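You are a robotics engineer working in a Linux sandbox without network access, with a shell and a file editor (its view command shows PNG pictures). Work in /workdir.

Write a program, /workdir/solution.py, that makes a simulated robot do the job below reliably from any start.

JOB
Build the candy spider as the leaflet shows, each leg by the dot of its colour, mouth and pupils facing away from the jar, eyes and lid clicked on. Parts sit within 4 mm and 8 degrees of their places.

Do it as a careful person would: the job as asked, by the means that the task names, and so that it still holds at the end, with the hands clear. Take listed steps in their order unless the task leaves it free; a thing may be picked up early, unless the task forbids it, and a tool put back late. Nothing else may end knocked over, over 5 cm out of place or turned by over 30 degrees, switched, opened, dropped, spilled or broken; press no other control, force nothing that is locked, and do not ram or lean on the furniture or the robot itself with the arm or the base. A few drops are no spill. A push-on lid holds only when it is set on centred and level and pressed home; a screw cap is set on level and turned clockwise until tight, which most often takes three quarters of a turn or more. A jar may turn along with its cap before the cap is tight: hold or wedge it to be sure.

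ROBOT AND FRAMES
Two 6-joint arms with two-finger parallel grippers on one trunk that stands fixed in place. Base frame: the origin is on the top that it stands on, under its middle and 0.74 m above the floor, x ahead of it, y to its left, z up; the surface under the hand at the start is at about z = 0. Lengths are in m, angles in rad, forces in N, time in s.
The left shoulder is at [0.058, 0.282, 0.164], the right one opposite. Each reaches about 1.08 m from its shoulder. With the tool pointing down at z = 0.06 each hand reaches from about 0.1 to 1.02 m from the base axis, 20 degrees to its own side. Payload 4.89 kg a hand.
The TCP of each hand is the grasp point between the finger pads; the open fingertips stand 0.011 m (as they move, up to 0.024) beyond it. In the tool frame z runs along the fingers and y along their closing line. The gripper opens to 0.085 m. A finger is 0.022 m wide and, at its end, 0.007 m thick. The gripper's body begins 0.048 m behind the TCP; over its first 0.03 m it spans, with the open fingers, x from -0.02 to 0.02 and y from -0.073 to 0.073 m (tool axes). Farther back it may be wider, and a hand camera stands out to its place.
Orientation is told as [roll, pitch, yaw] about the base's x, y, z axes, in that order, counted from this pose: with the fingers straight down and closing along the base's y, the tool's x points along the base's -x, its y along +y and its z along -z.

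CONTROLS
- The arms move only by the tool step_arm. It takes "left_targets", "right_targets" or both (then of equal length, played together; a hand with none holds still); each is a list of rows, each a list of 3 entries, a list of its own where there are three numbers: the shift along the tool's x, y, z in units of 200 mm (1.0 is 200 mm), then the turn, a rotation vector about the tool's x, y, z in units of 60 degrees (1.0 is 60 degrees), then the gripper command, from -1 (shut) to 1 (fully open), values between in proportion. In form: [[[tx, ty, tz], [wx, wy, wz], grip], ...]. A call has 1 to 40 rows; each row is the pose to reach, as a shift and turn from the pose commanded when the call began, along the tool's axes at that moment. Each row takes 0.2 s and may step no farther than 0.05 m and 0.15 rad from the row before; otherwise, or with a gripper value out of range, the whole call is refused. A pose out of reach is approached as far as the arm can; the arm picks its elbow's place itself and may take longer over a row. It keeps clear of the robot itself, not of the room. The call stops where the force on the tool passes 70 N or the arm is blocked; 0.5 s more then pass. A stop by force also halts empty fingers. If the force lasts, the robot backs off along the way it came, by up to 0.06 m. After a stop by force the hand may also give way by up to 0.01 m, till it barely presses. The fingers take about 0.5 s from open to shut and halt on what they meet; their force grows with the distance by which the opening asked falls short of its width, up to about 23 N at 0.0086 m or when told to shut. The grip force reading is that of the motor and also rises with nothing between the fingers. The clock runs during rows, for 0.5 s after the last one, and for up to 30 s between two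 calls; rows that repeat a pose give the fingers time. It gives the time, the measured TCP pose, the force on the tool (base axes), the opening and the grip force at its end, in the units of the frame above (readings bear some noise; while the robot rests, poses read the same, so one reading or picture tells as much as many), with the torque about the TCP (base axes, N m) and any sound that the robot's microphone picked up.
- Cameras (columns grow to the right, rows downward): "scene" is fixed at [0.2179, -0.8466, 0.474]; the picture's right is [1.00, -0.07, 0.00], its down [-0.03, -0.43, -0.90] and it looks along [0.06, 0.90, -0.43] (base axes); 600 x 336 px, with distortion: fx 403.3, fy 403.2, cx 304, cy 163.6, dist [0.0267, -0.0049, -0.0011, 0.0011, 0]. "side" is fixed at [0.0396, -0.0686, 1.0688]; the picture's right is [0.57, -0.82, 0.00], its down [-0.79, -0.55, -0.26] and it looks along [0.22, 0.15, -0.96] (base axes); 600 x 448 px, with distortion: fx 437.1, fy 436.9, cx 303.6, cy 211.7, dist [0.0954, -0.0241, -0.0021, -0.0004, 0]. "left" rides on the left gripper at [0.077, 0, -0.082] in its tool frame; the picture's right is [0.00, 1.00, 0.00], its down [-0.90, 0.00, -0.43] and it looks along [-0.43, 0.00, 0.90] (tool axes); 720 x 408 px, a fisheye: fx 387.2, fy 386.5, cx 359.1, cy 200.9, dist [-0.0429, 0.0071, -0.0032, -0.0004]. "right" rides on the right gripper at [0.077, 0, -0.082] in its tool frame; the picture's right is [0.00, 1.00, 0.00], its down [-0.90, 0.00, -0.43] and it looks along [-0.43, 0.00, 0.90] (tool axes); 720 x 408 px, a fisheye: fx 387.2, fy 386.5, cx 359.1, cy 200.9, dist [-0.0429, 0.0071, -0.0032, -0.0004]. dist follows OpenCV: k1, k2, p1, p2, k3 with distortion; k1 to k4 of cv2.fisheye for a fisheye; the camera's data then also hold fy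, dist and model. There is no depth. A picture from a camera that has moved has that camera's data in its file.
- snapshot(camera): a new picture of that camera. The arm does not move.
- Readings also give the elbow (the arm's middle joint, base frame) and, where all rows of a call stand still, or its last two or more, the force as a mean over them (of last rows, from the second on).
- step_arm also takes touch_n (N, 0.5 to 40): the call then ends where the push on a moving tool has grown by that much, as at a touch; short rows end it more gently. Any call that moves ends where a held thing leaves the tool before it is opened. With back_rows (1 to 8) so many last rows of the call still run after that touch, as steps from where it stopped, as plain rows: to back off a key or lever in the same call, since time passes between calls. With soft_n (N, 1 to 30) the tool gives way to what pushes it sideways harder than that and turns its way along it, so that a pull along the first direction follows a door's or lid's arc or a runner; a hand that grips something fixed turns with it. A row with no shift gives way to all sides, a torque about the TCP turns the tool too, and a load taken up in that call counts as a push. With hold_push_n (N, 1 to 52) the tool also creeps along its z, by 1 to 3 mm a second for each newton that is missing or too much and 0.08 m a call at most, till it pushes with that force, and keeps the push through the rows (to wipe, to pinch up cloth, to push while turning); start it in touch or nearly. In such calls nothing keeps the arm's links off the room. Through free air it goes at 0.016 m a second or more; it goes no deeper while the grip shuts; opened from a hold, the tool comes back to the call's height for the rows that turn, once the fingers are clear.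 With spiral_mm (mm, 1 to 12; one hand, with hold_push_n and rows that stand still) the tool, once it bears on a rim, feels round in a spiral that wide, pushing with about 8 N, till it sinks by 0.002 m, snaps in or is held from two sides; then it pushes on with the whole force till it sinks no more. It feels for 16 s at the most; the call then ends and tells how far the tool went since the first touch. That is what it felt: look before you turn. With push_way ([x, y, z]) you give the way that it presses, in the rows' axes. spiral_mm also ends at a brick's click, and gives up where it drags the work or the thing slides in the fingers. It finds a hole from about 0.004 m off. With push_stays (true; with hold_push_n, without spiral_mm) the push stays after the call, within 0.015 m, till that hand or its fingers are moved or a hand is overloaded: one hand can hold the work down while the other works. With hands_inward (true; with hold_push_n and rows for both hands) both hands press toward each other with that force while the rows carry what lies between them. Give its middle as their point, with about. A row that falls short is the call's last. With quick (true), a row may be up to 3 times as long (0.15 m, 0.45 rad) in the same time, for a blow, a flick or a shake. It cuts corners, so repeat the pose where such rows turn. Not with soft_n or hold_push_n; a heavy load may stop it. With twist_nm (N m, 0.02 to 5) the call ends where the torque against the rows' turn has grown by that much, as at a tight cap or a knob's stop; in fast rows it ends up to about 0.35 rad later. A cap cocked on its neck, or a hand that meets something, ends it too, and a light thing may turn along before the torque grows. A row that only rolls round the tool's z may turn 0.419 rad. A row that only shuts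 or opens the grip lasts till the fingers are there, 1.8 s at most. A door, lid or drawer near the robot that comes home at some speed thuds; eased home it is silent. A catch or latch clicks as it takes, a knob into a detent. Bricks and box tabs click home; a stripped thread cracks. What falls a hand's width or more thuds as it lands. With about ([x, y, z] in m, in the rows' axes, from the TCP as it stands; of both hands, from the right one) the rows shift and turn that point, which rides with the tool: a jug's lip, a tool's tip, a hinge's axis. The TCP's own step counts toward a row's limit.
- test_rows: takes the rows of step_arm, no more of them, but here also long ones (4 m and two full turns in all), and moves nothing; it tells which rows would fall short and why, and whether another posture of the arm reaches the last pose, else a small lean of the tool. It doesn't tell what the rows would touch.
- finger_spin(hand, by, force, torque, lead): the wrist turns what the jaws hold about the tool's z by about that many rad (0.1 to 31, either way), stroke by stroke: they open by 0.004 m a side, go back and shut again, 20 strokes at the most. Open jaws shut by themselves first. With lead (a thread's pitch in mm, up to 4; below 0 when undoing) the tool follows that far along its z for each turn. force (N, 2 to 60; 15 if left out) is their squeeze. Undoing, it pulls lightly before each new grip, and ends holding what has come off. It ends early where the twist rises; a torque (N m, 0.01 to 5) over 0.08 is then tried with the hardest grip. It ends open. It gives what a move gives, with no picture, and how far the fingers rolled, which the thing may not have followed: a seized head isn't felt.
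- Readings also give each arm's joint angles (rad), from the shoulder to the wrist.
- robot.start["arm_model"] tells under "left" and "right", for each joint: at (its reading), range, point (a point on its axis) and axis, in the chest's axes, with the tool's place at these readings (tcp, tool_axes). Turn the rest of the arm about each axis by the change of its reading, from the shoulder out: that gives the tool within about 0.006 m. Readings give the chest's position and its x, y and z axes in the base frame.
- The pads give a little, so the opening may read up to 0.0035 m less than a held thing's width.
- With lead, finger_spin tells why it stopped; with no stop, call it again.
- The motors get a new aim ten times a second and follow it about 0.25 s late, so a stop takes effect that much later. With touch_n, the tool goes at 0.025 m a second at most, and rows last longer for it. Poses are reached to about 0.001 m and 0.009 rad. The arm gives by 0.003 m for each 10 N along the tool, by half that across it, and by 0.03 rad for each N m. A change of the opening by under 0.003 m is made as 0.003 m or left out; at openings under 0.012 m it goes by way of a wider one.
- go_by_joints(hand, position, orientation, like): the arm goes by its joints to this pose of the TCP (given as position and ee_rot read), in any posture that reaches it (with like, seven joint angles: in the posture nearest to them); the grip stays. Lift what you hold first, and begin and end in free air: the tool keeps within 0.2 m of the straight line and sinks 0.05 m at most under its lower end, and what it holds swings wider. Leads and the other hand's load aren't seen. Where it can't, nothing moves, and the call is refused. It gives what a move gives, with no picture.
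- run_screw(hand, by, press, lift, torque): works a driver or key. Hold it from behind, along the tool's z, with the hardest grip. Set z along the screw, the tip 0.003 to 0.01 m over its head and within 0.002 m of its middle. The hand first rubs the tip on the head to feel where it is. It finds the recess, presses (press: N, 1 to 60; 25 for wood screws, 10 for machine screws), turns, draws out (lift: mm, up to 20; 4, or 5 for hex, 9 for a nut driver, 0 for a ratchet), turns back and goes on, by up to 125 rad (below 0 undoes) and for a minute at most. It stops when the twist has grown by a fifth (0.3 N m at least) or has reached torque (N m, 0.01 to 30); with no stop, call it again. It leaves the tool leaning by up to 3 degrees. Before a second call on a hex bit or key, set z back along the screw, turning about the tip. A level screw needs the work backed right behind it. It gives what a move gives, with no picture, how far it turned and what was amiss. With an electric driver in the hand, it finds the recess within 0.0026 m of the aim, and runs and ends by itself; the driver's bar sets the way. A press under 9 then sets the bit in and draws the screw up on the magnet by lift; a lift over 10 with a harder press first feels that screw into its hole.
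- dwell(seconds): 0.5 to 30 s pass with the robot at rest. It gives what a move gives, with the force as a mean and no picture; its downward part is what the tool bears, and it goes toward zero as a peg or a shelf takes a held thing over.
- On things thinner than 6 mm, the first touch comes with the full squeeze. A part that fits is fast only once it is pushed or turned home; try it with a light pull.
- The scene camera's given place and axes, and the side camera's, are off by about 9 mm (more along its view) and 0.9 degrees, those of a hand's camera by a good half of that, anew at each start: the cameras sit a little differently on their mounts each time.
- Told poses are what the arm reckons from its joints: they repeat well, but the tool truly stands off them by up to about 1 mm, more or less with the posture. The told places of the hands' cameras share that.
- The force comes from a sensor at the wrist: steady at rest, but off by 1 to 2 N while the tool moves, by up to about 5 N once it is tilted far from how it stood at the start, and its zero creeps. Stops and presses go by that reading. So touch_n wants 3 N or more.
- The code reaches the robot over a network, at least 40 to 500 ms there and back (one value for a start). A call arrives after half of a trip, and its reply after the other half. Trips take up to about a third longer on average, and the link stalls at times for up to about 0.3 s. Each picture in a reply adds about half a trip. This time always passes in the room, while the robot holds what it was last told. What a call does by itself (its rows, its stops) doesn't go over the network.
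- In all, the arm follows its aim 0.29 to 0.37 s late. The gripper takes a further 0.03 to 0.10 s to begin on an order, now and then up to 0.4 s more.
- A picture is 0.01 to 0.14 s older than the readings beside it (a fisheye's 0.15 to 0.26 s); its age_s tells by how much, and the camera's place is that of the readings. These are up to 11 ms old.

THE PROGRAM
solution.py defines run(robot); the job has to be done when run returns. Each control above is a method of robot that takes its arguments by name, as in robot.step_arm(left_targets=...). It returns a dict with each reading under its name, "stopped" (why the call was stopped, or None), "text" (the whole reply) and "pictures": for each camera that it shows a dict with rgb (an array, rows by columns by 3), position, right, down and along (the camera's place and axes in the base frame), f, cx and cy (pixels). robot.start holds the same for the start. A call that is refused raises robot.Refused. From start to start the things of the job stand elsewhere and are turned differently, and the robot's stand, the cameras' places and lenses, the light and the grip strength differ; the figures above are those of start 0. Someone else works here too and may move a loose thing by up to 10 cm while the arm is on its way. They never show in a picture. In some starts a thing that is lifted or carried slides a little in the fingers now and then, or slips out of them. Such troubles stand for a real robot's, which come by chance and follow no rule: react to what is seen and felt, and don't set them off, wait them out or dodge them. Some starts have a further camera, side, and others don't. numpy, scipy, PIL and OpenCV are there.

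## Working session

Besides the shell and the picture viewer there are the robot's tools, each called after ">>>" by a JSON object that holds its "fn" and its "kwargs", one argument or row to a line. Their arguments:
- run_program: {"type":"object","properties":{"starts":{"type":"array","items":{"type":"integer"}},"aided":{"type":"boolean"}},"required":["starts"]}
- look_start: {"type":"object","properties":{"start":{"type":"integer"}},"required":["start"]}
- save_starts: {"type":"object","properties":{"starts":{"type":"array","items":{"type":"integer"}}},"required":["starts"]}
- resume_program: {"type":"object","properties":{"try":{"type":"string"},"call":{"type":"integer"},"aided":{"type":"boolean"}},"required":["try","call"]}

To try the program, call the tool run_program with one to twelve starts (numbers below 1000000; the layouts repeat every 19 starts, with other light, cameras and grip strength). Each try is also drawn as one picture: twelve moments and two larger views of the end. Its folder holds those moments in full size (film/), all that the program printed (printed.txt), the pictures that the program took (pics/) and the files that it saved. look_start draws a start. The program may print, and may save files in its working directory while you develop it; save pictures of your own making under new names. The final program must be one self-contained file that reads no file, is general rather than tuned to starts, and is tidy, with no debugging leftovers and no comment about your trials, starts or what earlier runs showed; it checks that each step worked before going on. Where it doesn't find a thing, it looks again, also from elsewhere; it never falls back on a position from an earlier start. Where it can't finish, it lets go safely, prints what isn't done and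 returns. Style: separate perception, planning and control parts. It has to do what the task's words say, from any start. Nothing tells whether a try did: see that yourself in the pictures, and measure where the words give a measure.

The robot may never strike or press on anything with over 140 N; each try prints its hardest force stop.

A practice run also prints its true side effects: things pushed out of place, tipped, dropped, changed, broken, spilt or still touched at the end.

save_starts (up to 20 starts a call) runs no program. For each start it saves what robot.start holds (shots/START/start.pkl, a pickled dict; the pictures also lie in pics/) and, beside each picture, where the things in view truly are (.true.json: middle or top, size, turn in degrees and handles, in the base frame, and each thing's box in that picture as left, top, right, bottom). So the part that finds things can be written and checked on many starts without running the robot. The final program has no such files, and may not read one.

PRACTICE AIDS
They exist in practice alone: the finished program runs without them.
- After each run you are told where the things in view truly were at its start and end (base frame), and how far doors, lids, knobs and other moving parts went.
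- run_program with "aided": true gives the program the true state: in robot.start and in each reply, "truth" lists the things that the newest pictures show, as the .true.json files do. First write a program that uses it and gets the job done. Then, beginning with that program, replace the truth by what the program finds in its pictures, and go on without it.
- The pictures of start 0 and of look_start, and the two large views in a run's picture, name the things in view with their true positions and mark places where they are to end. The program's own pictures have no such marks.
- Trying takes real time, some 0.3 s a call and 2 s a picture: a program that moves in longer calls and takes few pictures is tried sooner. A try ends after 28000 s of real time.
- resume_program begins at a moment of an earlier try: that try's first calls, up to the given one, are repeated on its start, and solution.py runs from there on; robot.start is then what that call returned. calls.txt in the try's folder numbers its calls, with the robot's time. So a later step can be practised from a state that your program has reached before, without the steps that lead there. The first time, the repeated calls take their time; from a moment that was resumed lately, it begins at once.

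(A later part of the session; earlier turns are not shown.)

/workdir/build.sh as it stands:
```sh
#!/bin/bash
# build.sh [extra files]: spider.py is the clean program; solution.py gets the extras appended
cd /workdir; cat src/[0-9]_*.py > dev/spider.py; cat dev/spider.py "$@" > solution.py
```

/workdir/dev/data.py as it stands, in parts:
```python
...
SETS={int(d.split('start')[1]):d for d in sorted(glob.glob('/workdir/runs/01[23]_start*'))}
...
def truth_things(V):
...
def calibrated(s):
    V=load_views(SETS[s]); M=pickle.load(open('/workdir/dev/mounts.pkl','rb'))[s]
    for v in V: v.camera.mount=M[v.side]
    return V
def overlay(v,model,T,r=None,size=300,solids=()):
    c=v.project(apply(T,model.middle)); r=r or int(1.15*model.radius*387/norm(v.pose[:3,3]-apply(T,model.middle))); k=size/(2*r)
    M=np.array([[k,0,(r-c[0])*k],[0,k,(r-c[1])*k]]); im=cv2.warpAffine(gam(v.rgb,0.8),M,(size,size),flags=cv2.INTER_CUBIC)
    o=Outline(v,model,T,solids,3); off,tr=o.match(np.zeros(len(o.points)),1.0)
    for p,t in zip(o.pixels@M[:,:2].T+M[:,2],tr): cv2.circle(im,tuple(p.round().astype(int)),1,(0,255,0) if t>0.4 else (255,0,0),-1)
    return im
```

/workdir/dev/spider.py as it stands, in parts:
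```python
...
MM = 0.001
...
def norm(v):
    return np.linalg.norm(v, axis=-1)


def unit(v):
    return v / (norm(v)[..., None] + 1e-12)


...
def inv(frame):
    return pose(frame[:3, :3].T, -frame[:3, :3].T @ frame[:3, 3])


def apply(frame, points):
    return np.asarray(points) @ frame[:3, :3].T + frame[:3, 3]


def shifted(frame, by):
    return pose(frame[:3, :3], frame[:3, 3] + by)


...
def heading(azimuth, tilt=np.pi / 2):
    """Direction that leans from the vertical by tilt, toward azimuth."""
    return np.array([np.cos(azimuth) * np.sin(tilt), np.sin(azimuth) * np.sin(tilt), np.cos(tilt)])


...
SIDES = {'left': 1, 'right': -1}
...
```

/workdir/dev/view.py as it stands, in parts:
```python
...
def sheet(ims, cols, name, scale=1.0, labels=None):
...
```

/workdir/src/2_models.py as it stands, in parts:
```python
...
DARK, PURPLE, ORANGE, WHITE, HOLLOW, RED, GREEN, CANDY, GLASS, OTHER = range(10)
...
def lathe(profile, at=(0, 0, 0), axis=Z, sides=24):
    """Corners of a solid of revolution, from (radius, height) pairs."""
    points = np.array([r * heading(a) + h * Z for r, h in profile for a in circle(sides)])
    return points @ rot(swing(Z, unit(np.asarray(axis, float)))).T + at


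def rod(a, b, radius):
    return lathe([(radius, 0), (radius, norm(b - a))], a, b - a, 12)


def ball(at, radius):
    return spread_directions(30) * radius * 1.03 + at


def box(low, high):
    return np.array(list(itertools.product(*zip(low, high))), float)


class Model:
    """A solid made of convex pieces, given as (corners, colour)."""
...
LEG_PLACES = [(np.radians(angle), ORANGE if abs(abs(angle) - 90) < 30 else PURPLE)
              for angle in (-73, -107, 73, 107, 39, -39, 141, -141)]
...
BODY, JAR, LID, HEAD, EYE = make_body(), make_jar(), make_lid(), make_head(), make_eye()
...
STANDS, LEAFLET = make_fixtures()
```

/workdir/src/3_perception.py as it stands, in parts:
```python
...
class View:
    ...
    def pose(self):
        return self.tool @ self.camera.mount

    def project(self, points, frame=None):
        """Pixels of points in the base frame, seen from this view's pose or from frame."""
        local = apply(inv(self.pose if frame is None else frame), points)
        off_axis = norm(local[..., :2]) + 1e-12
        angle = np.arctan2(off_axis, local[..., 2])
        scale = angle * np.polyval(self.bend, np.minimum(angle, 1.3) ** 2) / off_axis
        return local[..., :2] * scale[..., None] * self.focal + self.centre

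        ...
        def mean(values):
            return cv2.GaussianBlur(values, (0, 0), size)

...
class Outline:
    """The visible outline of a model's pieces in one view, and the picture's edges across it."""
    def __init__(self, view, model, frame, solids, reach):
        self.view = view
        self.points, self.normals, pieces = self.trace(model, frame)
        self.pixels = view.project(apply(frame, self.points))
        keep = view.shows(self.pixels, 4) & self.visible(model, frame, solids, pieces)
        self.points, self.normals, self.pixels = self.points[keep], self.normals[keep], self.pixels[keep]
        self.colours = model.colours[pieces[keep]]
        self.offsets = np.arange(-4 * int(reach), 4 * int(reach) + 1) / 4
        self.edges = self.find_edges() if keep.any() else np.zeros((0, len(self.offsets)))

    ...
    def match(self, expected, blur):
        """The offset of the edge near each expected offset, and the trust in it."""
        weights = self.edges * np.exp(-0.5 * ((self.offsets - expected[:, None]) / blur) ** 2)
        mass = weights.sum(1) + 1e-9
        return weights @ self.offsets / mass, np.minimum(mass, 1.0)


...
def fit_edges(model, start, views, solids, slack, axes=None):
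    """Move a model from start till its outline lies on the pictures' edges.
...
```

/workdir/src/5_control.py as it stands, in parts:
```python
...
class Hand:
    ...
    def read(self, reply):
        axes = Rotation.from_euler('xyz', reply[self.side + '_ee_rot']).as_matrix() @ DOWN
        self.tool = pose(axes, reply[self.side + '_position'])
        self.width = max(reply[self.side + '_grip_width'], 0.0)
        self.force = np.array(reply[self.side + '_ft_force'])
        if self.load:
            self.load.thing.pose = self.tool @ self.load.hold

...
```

View /workdir/v/ov.png

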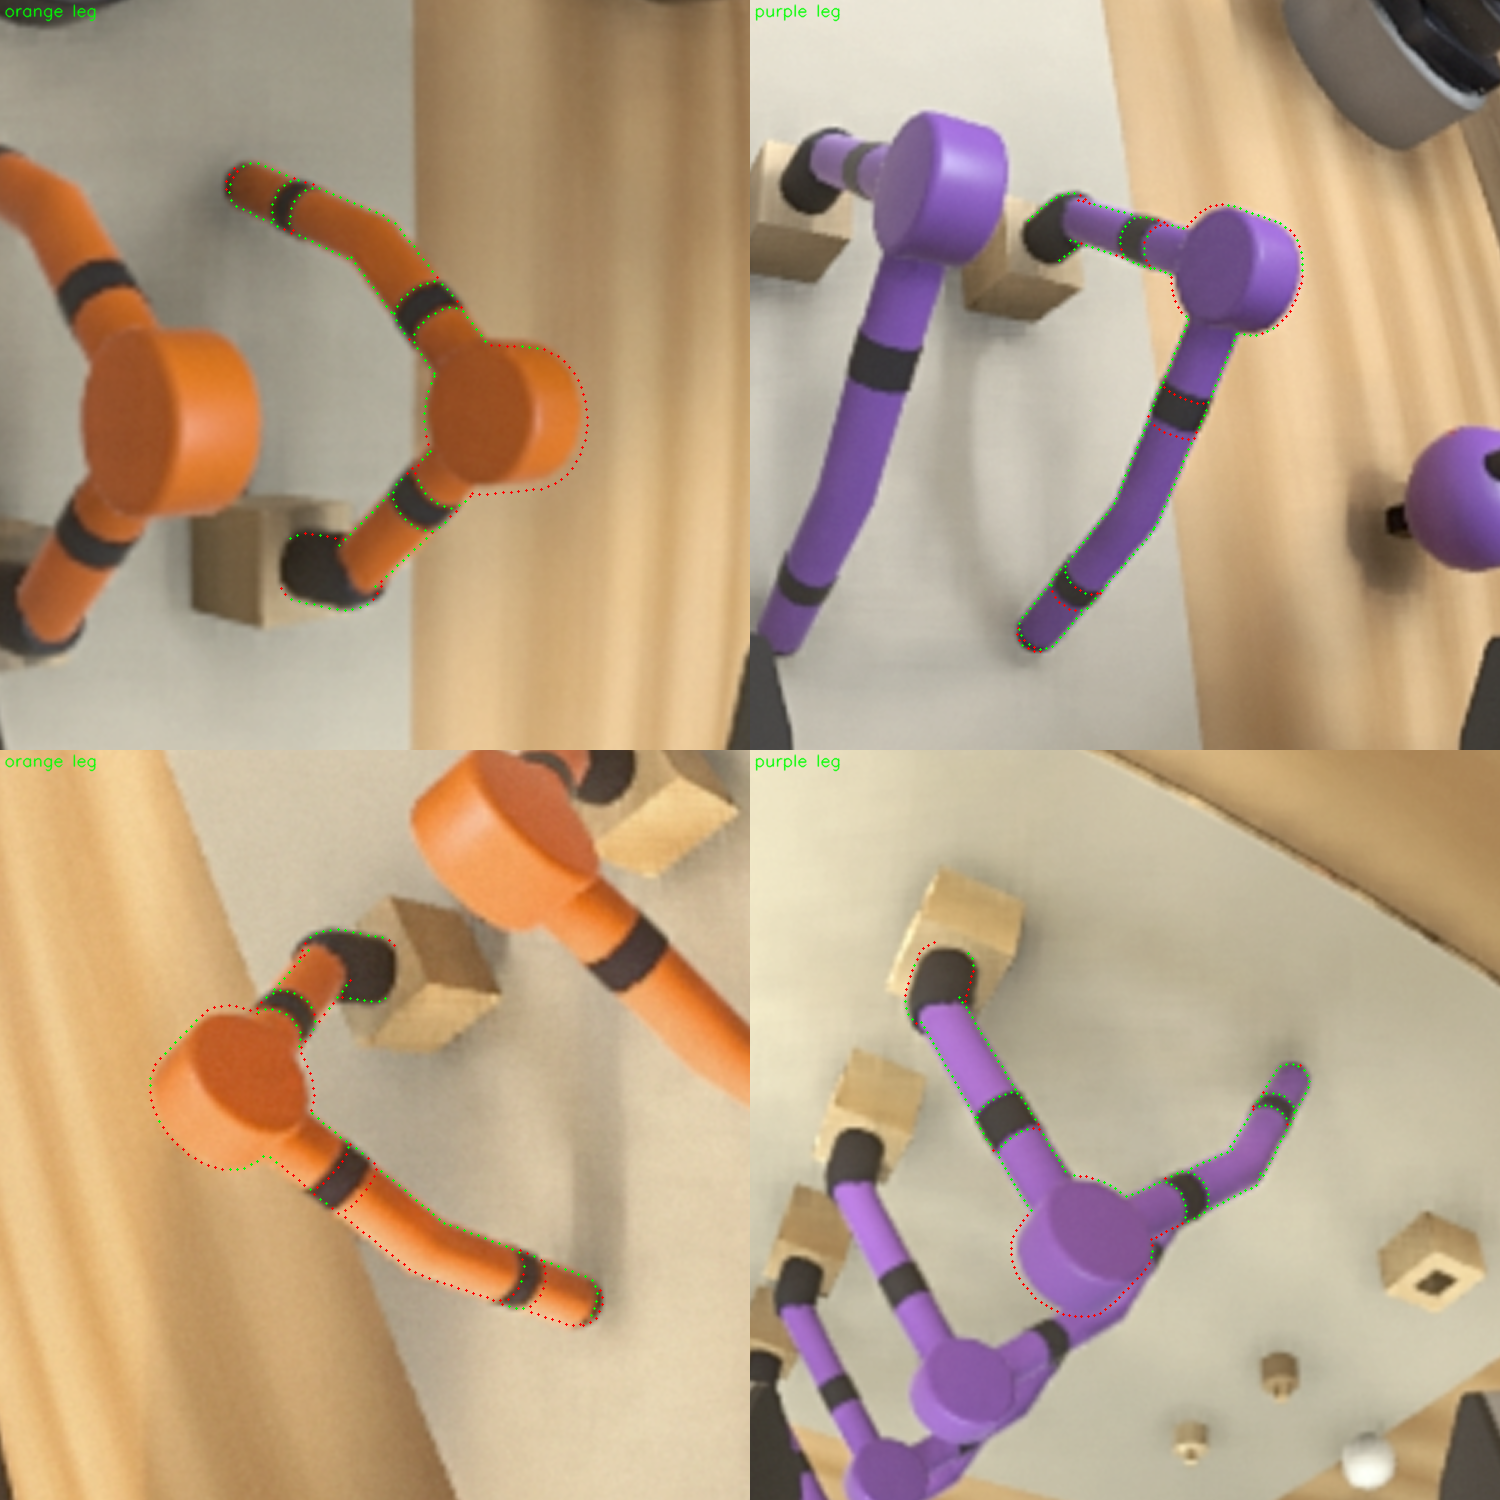

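```bash
cd /workdir && python - <<'E'
p='src/3_perception.py'; s=open(p).read()
s=s.replace("self.colours = model.colours[pieces[keep]]","self.pieces, self.colours = pieces[keep], model.colours[pieces[keep]]")
open(p,'w').write(s)
E
./build.sh; cat > dev/dims.py <<'E'
from data import *; import time, sys
DATA={}
def gather(name):
    out=[]
    for s in SETS:
        V=calibrated(s); T=truth_things(V)
        body=[t for t in T if t.kind is BODY][0]; board=shifted(body.pose,-Z*body.pose[2,3])
        fixed=[(m,board) for m in STANDS]
        if name=='body':
            for side in SIDES: out.append((body.pose,[v for v in V if v.tag=='cal' and v.side==side][::2],[(t.kind.model,t.pose) for t in T if t is not body]))
            continue
        for tag in sorted({v.tag for v in V if isinstance(v.tag,tuple) and v.tag[0]==name}):
            vs=[v for v in V if v.tag==tag]; th=min(T,key=lambda t:norm(t.middle-tag[1]))
            if th.t['tilt']: continue
            P=th.pose.copy()
            if 'leg' in name: P[:3,3]=apply(board,[-0.09,0.184*np.sign(tag[1][1]),0.026])
            elif name=='head': P[2,3]=round(th.t['foot_top_z'][0]/0.006)*0.006+0.015
            else: P[2,3]=round(th.t['foot_top_z'][0]/0.006)*0.006
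            out.append((P,vs,fixed+[(t.kind.model,t.pose) for t in T if t is not th]))
    return out
def fit_dims(name,make,p0,rounds=4,free=(0,1,5),prior=1.0):
    D=gather(name); keys=list(p0); x=np.array([p0[k] for k in keys],float); x0=x.copy(); poses=[d[0] for d in D]
    for it in range(rounds):
        model=Model(make(dict(zip(keys,x)))); M=[]; sup=[]
        for i,(P,vs,solids) in enumerate(D):
            sl=np.array([1e-5]*6); sl[list(free)]=[0.7*MM if j<3 else 0.02 for j in free]
            if free: poses[i]=fit_edges(model,P,vs,solids,sl).pose
            for v in vs:
                o=Outline(v,model,poses[i],solids,6); 
                if not len(o.points): continue
                off,tr=o.match(np.zeros(len(o.points)),3.0 if it<1 else 1.5); off,tr=o.match(off,1.0); sup.append(tr.mean())
                M.append((v,poses[i],o.pieces,o.normals,((o.pixels*o.normals).sum(1)+off),np.sqrt(tr)))
        def res(x):
            pcs=make(dict(zip(keys,x))); r=[]
            allc=np.vstack([c for c,_ in pcs])*MM; own=np.concatenate([[j]*len(c) for j,(c,_) in enumerate(pcs)])
            for v,P,pieces,n,d,w in M:
                px=v.project(apply(P,allc)); s=np.where(pieces[:,None]==own,n@px.T,-1e9).max(1); r.append((s-d)*w)
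            return np.concatenate(r+[(x-x0)*prior])
        x=least_squares(res,x,loss='soft_l1',f_scale=0.5,max_nfev=6,diff_step=None,x_scale=1).x
        print(name,it,'support',np.mean(sup).round(3),'rms',res(x).std().round(2),{k:round(float(a),2) for k,a in zip(keys,x)},flush=True)
    return model,D,poses
def leg(colour):
    def make(p):
        J=[np.array([0,0,p['z0']]),np.array([p['ku'],0,p['kz']]),np.array([p['bu'],0,p['bz']]),np.array([p['fu'],0,p['fz']])]
        pcs=[(box((-3.7,-3.7,-15),(3.7,3.7,0)),DARK),(lathe([(p['cr'],0),(p['cr'],p['ch']),(p['cr']*.75,p['ch']+p['cd']*.66),(p['cr']*.3,p['ch']+p['cd']*.95)],sides=16),DARK),
          (lathe([(p['kr']-.6,-p['kw']),(p['kr'],.6-p['kw']),(p['kr'],p['kw']-.6),(p['kr']-.6,p['kw'])],J[1],Y),colour),(ball(J[3],p['r2']),colour),(ball(J[2],p['r1']),colour)]
        for i,(a,b) in enumerate(zip(J,J[1:])):
            u=unit(b-a); m=a+(b-a)*p[f'm{i}']/40; h=p['h']*u; r=p[f'r{i}']
            pcs+=[(rod(a,m-h,r),colour),(rod(m+h,b,r),colour),(rod(m-h,m+h,r+p['e']),DARK)]
        return pcs
    return make
if __name__=='__main__':
    base=dict(z0=12,cr=6,ch=12,cd=5.8,kr=10.3,kw=6,r0=4.7,r1=4.7,r2=4.7,e=0.2,h=2.8,m0=22,m1=21,m2=22)
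    if sys.argv[1]=='o': fit_dims('orange leg',leg(ORANGE),dict(base,ku=28,kz=47,bu=57,bz=18.5,fu=71,fz=-15.5),free=(0,5))
    if sys.argv[1]=='p': fit_dims('purple leg',leg(PURPLE),dict(base,ku=37,kz=59.6,bu=73.5,bz=23,fu=90.8,fz=-15.8),free=(0,5))
E
(./py dev/dims.py o > /tmp/o.txt 2>&1 & ./py dev/dims.py p > /tmp/p.txt 2>&1; wait); cat /tmp/o.txt /tmp/p.txt
```

```text
orange leg 0 support 0.801 rms 0.85 {'z0': 12.77, 'cr': 6.17, 'ch': 12.03, 'cd': 6.63, 'kr': 10.57, 'kw': 5.73, 'r0': 4.56, 'r1': 4.6, 'r2': 4.5, 'e': 0.3, 'h': 2.6, 'm0': 21.71, 'm1': 21.18, 'm2': 21.36, 'ku': 29.23, 'kz': 47.16, 'bu': 57.32, 'bz': 18.58, 'fu': 71.13, 'fz': -15.72}
orange leg 1 support 0.814 rms 0.71 {'z0': 12.81, 'cr': 6.16, 'ch': 11.99, 'cd': 7.43, 'kr': 10.62, 'kw': 5.73, 'r0': 4.64, 'r1': 4.64, 'r2': 4.5, 'e': 0.28, 'h': 2.6, 'm0': 21.68, 'm1': 21.08, 'm2': 21.16, 'ku': 29.35, 'kz': 47.2, 'bu': 57.47, 'bz': 18.55, 'fu': 71.18, 'fz': -15.73}
orange leg 2 support 0.814 rms 0.7 {'z0': 12.82, 'cr': 6.18, 'ch': 12.04, 'cd': 7.52, 'kr': 10.62, 'kw': 5.73, 'r0': 4.65, 'r1': 4.66, 'r2': 4.51, 'e': 0.28, 'h': 2.6, 'm0': 21.67, 'm1': 21.03, 'm2': 21.12, 'ku': 29.36, 'kz': 47.21, 'bu': 57.53, 'bz': 18.51, 'fu': 71.18, 'fz': -15.71}
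orange leg 3 support 0.814 rms 0.7 {'z0': 12.82, 'cr': 6.18, 'ch': 12.04, 'cd': 7.52, 'kr': 10.62, 'kw': 5.72, 'r0': 4.65, 'r1': 4.66, 'r2': 4.51, 'e': 0.27, 'h': 2.61, 'm0': 21.67, 'm1': 21.02, 'm2': 21.12, 'ku': 29.36, 'kz': 47.21, 'bu': 57.54, 'bz': 18.5, 'fu': 71.17, 'fz': -15.7}
purple leg 0 support 0.906 rms 0.82 {'z0': 12.73, 'cr': 6.07, 'ch': 11.91, 'cd': 7.38, 'kr': 10.71, 'kw': 5.74, 'r0': 4.76, 'r1': 4.7, 'r2': 4.61, 'e': 0.21, 'h': 3.51, 'm0': 21.64, 'm1': 21.01, 'm2': 21.13, 'ku': 37.16, 'kz': 59.95, 'bu': 73.53, 'bz': 22.93, 'fu': 90.97, 'fz': -15.71}
purple leg 1 support 0.914 rms 0.78 {'z0': 12.74, 'cr': 6.11, 'ch': 11.97, 'cd': 7.7, 'kr': 10.73, 'kw': 5.73, 'r0': 4.79, 'r1': 4.73, 'r2': 4.63, 'e': 0.2, 'h': 3.53, 'm0': 21.64, 'm1': 20.95, 'm2': 21.03, 'ku': 37.2, 'kz': 59.96, 'bu': 73.58, 'bz': 22.91, 'fu': 90.99, 'fz': -15.68}
purple leg 2 support 0.914 rms 0.78 {'z0': 12.74, 'cr': 6.12, 'ch': 11.99, 'cd': 7.72, 'kr': 10.74, 'kw': 5.73, 'r0': 4.79, 'r1': 4.74, 'r2': 4.63, 'e': 0.2, 'h': 3.54, 'm0': 21.63, 'm1': 20.95, 'm2': 21.03, 'ku': 37.21, 'kz': 59.97, 'bu': 73.58, 'bz': 22.9, 'fu': 90.99, 'fz': -15.65}
purple leg 3 support 0.914 rms 0.78 {'z0': 12.74, 'cr': 6.12, 'ch': 11.99, 'cd': 7.72, 'kr': 10.74, 'kw': 5.73, 'r0': 4.79, 'r1': 4.74, 'r2': 4.63, 'e': 0.2, 'h': 3.54, 'm0': 21.63, 'm1': 20.95, 'm2': 21.03, 'ku': 37.21, 'kz': 59.97, 'bu': 73.58, 'bz': 22.9, 'fu': 90.99, 'fz': -15.65}
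```

```bash
cd /workdir && cat > /tmp/d2.py <<'E'
from dims import *
def eye(p):
    prof=[(p['r0'],0),(p['r1'],3.2),(p['r2'],7.5),(p['r3'],11),(p['r4'],14.5),(p['r5'],18),(p['r6'],20.5),(1.0,p['top'])]
    return [(lathe(prof),WHITE),(lathe([(p['pr'],p['pa']),(p['pr']*0.6,p['pb']),(0,p['pb']+0.4)],Z*p['pz'],X,16),DARK),(lathe([(3.9,-0.1),(3.9,1)],sides=16),HOLLOW)]
def head(p):
    prof=[(p['r0'],0),(p['r1'],4),(p['r2'],9),(p['r3'],15),(p['r4'],21),(p['r5'],27),(p['r6'],33),(p['r7'],38),(p['r8'],41.5),(2,p['top'])]
    pcs=[(lathe(prof,sides=32),PURPLE),(box((-p['w'],-p['w'],-15),(p['w'],p['w'],0)),DARK)]
    for side in (-1,1):
        pcs+=[(lathe([(p['sr'],34),(p['sr'],p['sh'])],(p['sx'],p['sy']*side,0),sides=16),DARK),(lathe([(p['tr'],p['sh']),(p['tr'],p['th']-1),(p['tr']-0.8,p['th'])],(p['sx'],p['sy']*side,0),sides=12),DARK)]
    for azimuth, height in ((0, p['m0']), (-p['ma']/24, p['m1']), (p['ma']/24, p['m1'])):
        pcs.append((lathe([(2.8, 23.5), (2.8, 24.3)], Z * height, heading(azimuth), 8), RED))
    return pcs
def jar(p):
    return [(lathe([(p['r0'],0),(p['r0'],22)],sides=32),CANDY),(lathe([(p['r1'],64),(p['r1'],p['top'])],sides=32),GLASS),
      (lathe([(p['r0'],p['z0']),(p['a'],26),(p['b'],34),(p['c'],43),(p['d'],52),(p['e'],60),(p['r1'],p['z1'])],sides=32),CANDY)]
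def lid(p):
    return [(lathe([(p['r'],0),(p['r'],p['h']-0.7),(p['r']-0.7,p['h'])],sides=32),DARK),(lathe([(p['c'],p['h']-1),(p['c'],p['h']+0.1)],sides=12),WHITE)]
def body(p):
    pcs=[(lathe([(p[r],-22),(p[r],0)],(p[x],0,0),sides=48),DARK) for x,r in (('x0','r0'),('x1','r1'),('x2','r2'))]
    return pcs+[(lathe([(p['d'],-1),(p['d'],0.1)],p['dr']*heading(a),sides=16),c) for a,c in LEG_PLACES]
def show(name,out):
    model,D,poses=out; ims=[]
    for i in (1,4,7):
        for v in D[i][1][:3]: ims.append(overlay(v,model,poses[i],size=500,solids=D[i][2]))
    sheet(ims,3,name)
if sys.argv[1]=='a':
    show('eye',fit_dims('eye',eye,dict(r0=5,r1=8.5,r2=10.7,r3=11,r4=10.6,r5=8.6,r6=5.6,top=21.7,pr=5.8,pa=9.4,pb=10.6,pz=11),rounds=3))
    show('jar',fit_dims('jar',jar,dict(r0=19.5,r1=19.5,top=76,z0=19.5,z1=67,a=24.5,b=28.5,c=29,d=28.5,e=24.5),rounds=3,free=(0,1)))
    show('lid',fit_dims('lid',lid,dict(r=23,h=14.5,c=2.2),rounds=3,free=(0,1)))
else:
    show('head',fit_dims('head',head,dict(r0=11,r1=16.5,r2=21,r3=23.5,r4=24,r5=23.3,r6=20.5,r7=16,r8=10,top=43,w=4.8,sr=5.3,sh=44,sx=3,sy=12.5,tr=2.8,th=52.5,m0=18,m1=21.5,ma=14.4),rounds=3))
    show('body',fit_dims('body',body,dict(x0=0,r0=51,x1=78.5,r1=40,x2=-62.5,r2=26.5,d=3.5,dr=25.5),rounds=3))
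E
(./py /tmp/d2.py a > /tmp/o.txt 2>&1 & ./py /tmp/d2.py b > /tmp/p.txt 2>&1; wait); grep -v " 1 sup" /tmp/o.txt /tmp/p.txt -h
```

```text
eye 0 support 0.699 rms 0.84 {'r0': 5.0, 'r1': 8.82, 'r2': 10.83, 'r3': 10.99, 'r4': 10.5, 'r5': 8.94, 'r6': 5.6, 'top': 21.7, 'pr': 6.44, 'pa': 9.43, 'pb': 10.97, 'pz': 11.65}
eye 2 support 0.846 rms 0.72 {'r0': 5.0, 'r1': 9.38, 'r2': 10.99, 'r3': 11.13, 'r4': 10.5, 'r5': 9.17, 'r6': 5.6, 'top': 21.7, 'pr': 6.58, 'pa': 9.28, 'pb': 10.96, 'pz': 11.48}
jar 0 support 0.64 rms 0.73 {'r0': 19.41, 'r1': 19.15, 'top': 75.94, 'z0': 19.5, 'z1': 68.03, 'a': 25.09, 'b': 28.33, 'c': 28.92, 'd': 28.41, 'e': 24.56}
jar 2 support 0.745 rms 0.72 {'r0': 19.39, 'r1': 19.02, 'top': 76.07, 'z0': 19.5, 'z1': 69.22, 'a': 25.46, 'b': 28.26, 'c': 29.12, 'd': 28.32, 'e': 24.75}
lid 0 support 0.92 rms 0.64 {'r': 22.76, 'h': 14.89, 'c': 2.28}
lid 2 support 0.925 rms 0.56 {'r': 22.71, 'h': 15.0, 'c': 2.19}
head 0 support 0.822 rms 0.88 {'r0': 11.0, 'r1': 16.5, 'r2': 20.61, 'r3': 23.29, 'r4': 23.87, 'r5': 23.42, 'r6': 20.63, 'r7': 15.44, 'r8': 10.0, 'top': 43.0, 'w': 4.84, 'sr': 5.25, 'sh': 44.38, 'sx': 2.97, 'sy': 12.75, 'tr': 2.77, 'th': 52.07, 'm0': 18.15, 'm1': 21.12, 'ma': 14.01}
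head 2 support 0.833 rms 0.81 {'r0': 11.0, 'r1': 16.76, 'r2': 20.51, 'r3': 23.31, 'r4': 23.98, 'r5': 23.41, 'r6': 20.67, 'r7': 15.4, 'r8': 10.0, 'top': 43.0, 'w': 5.15, 'sr': 5.25, 'sh': 44.42, 'sx': 2.94, 'sy': 12.75, 'tr': 2.76, 'th': 52.09, 'm0': 18.15, 'm1': 20.72, 'ma': 13.76}
body 0 support 0.933 rms 0.45 {'x0': 0.01, 'r0': 50.73, 'x1': 77.93, 'r1': 39.67, 'x2': -61.93, 'r2': 26.67, 'd': 3.49, 'dr': 25.52}
body 2 support 0.939 rms 0.43 {'x0': -0.0, 'r0': 50.73, 'x1': 77.9, 'r1': 39.67, 'x2': -61.93, 'r2': 26.68, 'd': 3.49, 'dr': 25.52}
```

View /workdir/v/eye.png

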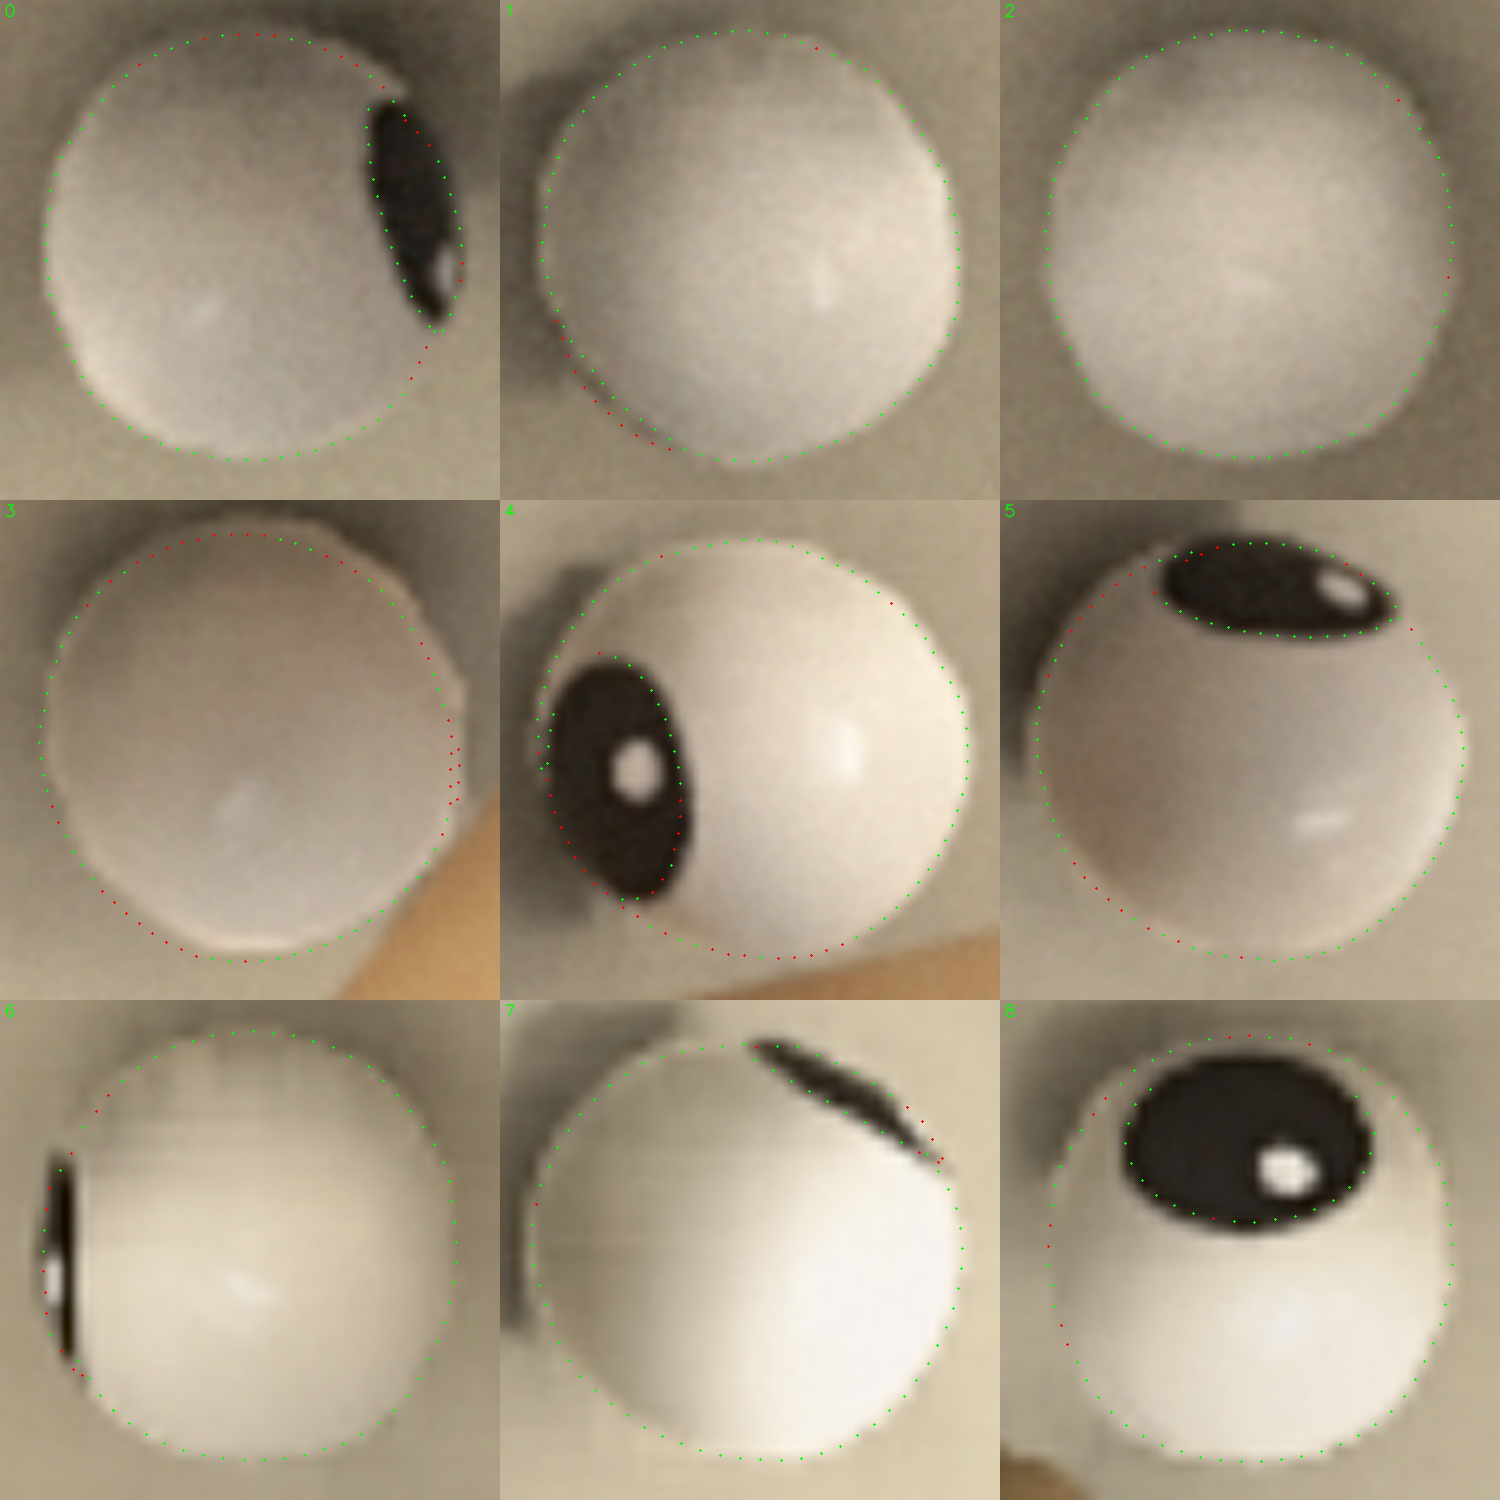

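View /workdir/v/head.png

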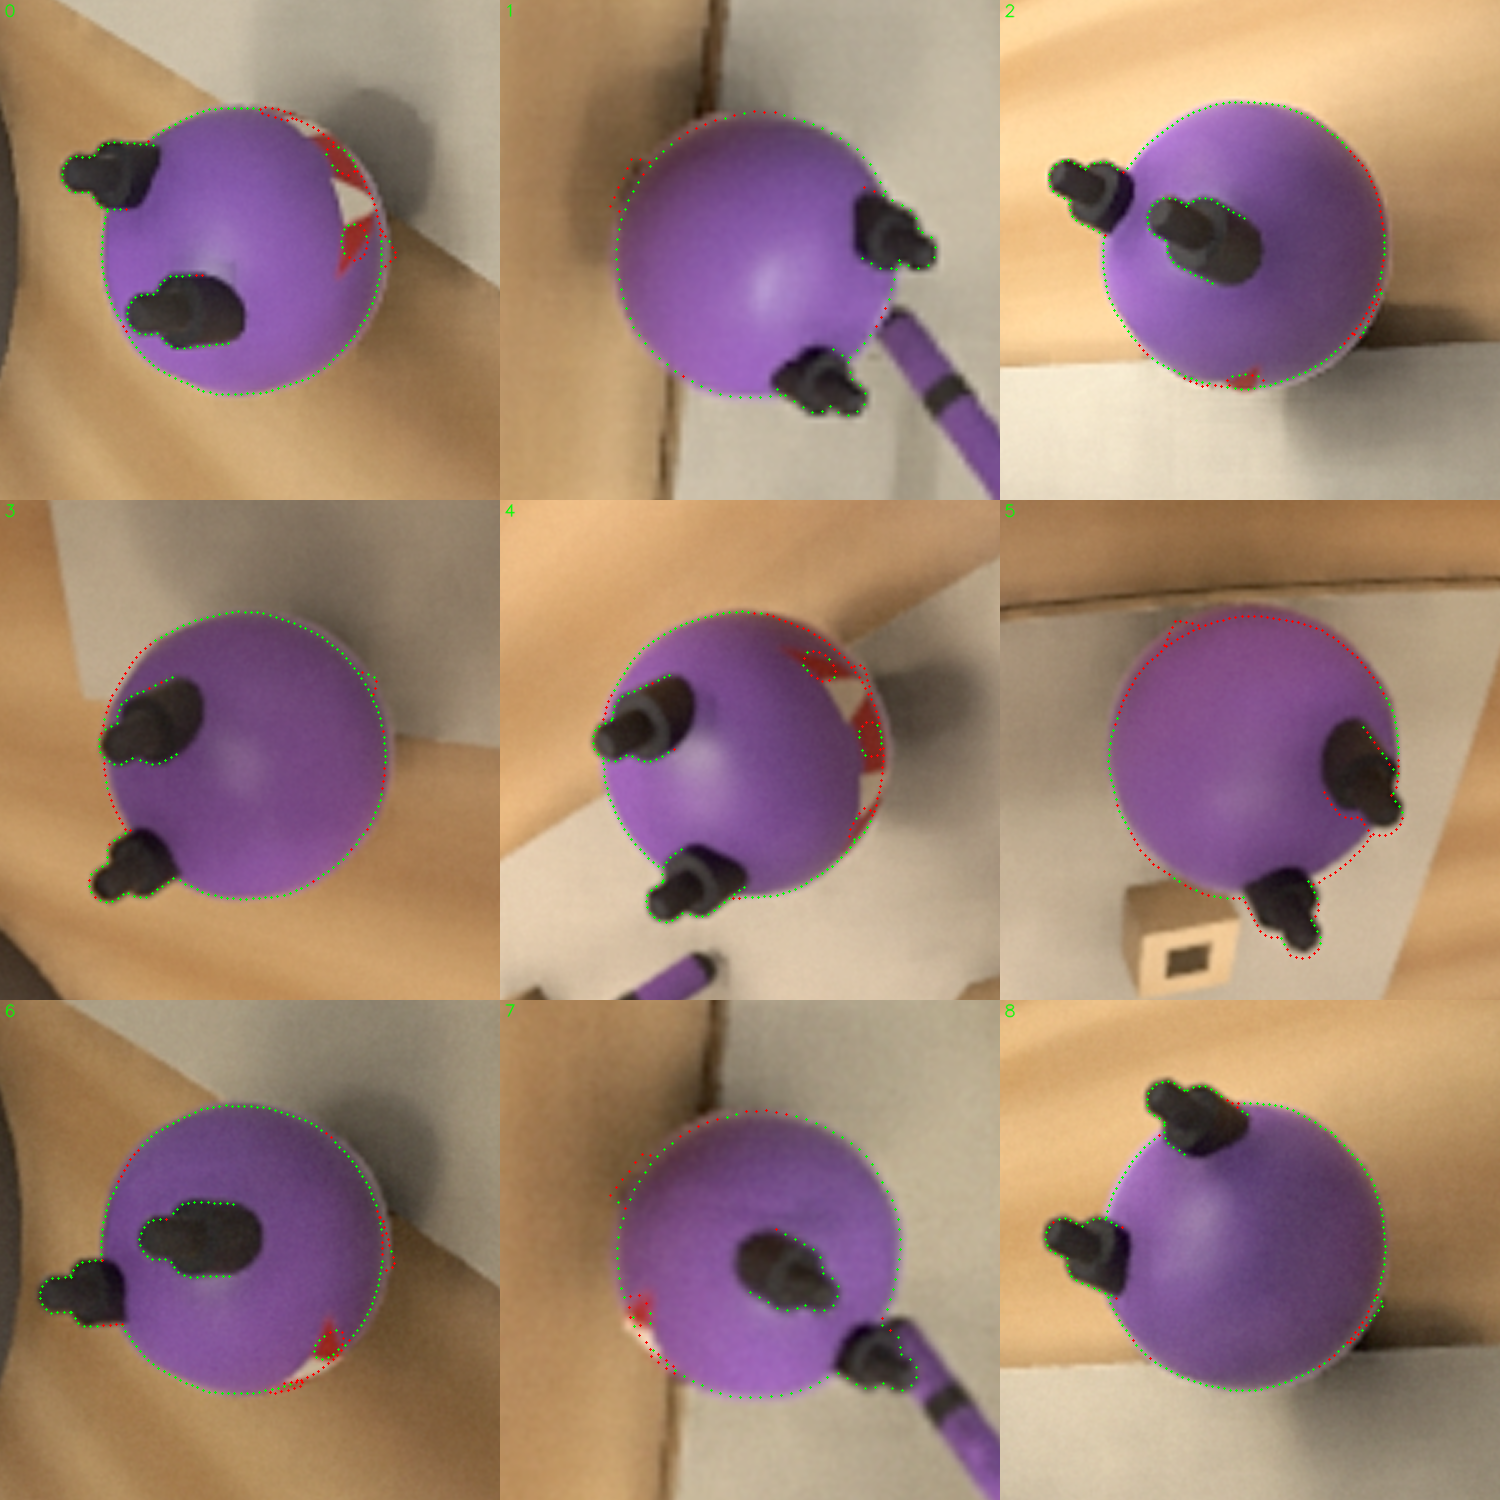

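```bash
cd /workdir && cat > /tmp/d3.py <<'E'
from dims import *
def eye(p):
    prof=[(5,0),(9.3,3.2),(11,7.5),(11.1,11),(10.5,14.5),(9.1,18),(5.6,20.7),(0,22)]
    return [(lathe(prof),WHITE),(lathe([(p['pr'],p['pa']),(p['pr']*0.6,p['pb']),(0,p['pb']+0.3)],Z*p['pz'],X,16),DARK),(lathe([(3.9,-0.1),(3.9,1)],sides=16),HOLLOW),
     (lathe([(p['gr'],p['pb']-0.3),(p['gr'],p['pb']+0.35)],(0,p['gy'],p['gz']),X,10),WHITE)]
model,D,poses=fit_dims('eye',eye,dict(pr=6.5,pa=9.3,pb=10.9,pz=11.5,gr=1.6,gy=-2,gz=13.3),rounds=3,prior=0.3)
for s in SETS:
    V=calibrated(s); out=[]
    for v in V:
        p=v.entry['pic']; C=pose(np.column_stack([p['right'],p['down'],p['along']]),p['position']); out.append(((inv(v.tool)@C),v.side,p['age_s']))
    for side in SIDES:
        M=np.array([m[:3,3] for m,sd,_ in out if sd==side]); d=norm(M-np.median(M,0))*1000
        print(s,side,'moved mm: max',d.max().round(2),'n>0.3',(d>0.3).sum(),'age',np.round([a for _,sd,a in out if sd==side][:2],2),end=' | ')
    print()
E
./py /tmp/d3.py; grep -n "" runs/013_start13/calls.txt | sed -n 30,50p | cut -c1-200
```

```text
eye 0 support 0.764 rms 0.73 {'pr': 6.52, 'pa': 9.21, 'pb': 10.83, 'pz': 11.53, 'gr': 1.27, 'gy': -1.93, 'gz': 13.29}
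eye 1 support 0.861 rms 0.72 {'pr': 6.51, 'pa': 9.18, 'pb': 10.84, 'pz': 11.59, 'gr': 1.09, 'gy': -1.78, 'gz': 13.45}
eye 2 support 0.864 rms 0.72 {'pr': 6.53, 'pa': 9.17, 'pb': 10.84, 'pz': 11.56, 'gr': 0.88, 'gy': -1.78, 'gz': 13.79}
11 left moved mm: max 0.69 n>0.3 15 age [0.21 0.21] | 11 right moved mm: max 1.55 n>0.3 18 age [0.21 0.19] | 
14 left moved mm: max 0.79 n>0.3 17 age [0.2  0.21] | 14 right moved mm: max 1.27 n>0.3 19 age [0.16 0.17] | 
4 left moved mm: max 0.7 n>0.3 23 age [0.22 0.21] | 4 right moved mm: max 1.27 n>0.3 19 age [0.18 0.16] | 
0 left moved mm: max 0.99 n>0.3 20 age [0.22 0.24] | 0 right moved mm: max 1.58 n>0.3 19 age [0.21 0.19] | 
12 left moved mm: max 0.86 n>0.3 21 age [0.2  0.18] | 12 right moved mm: max 1.19 n>0.3 18 age [0.16 0.16] | 
13 left moved mm: max 1.13 n>0.3 24 age [0.26 0.24] | 13 right moved mm: max 1.3 n>0.3 21 age [0.18 0.2 ] | 
15 left moved mm: max 0.94 n>0.3 24 age [0.23 0.24] | 15 right moved mm: max 1.92 n>0.3 22 age [0.2  0.19] | 
16 left moved mm: max 0.77 n>0.3 21 age [0.21 0.22] | 16 right moved mm: max 0.98 n>0.3 20 age [0.24 0.24] | 
3 left moved mm: max 0.94 n>0.3 20 age [0.21 0.2 ] | 3 right moved mm: max 1.51 n>0.3 17 age [0.2 0.2] | 
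5 left moved mm: max 1.13 n>0.3 21 age [0.19 0.18] | 5 right moved mm: max 1.66 n>0.3 20 age [0.16 0.17] | 
8 left moved mm: max 0.73 n>0.3 17 age [0.22 0.22] | 8 right moved mm: max 1.17 n>0.3 17 age [0.25 0.23] | 
9 left moved mm: max 1.31 n>0.3 23 age [0.24 0.25] | 9 right moved mm: max 1.72 n>0.3 20 age [0.21 0.22] | 
30:30 58.0 s step_arm
31:31 58.1 s snapshot
32:32 64.1 s step_arm
33:33 66.0 s step_arm
34:34 66.1 s snapshot
35:35 68.7 s step_arm
36:36 68.8 s snapshot
37:37 75.3 s step_arm
38:38 75.4 s snapshot
39:39 83.6 s step_arm
40:40 83.8 s snapshot
41:41 90.5 s step_arm
42:42 90.6 s snapshot
43:43 95.2 s step_arm
44:44 95.3 s snapshot
45:45 99.5 s step_arm
46:46 99.7 s snapshot
47:47 106.7 s step_arm
48:48 106.8 s snapshot
49:49 113.8 s step_arm
50:50 118.5 s step_arm
```

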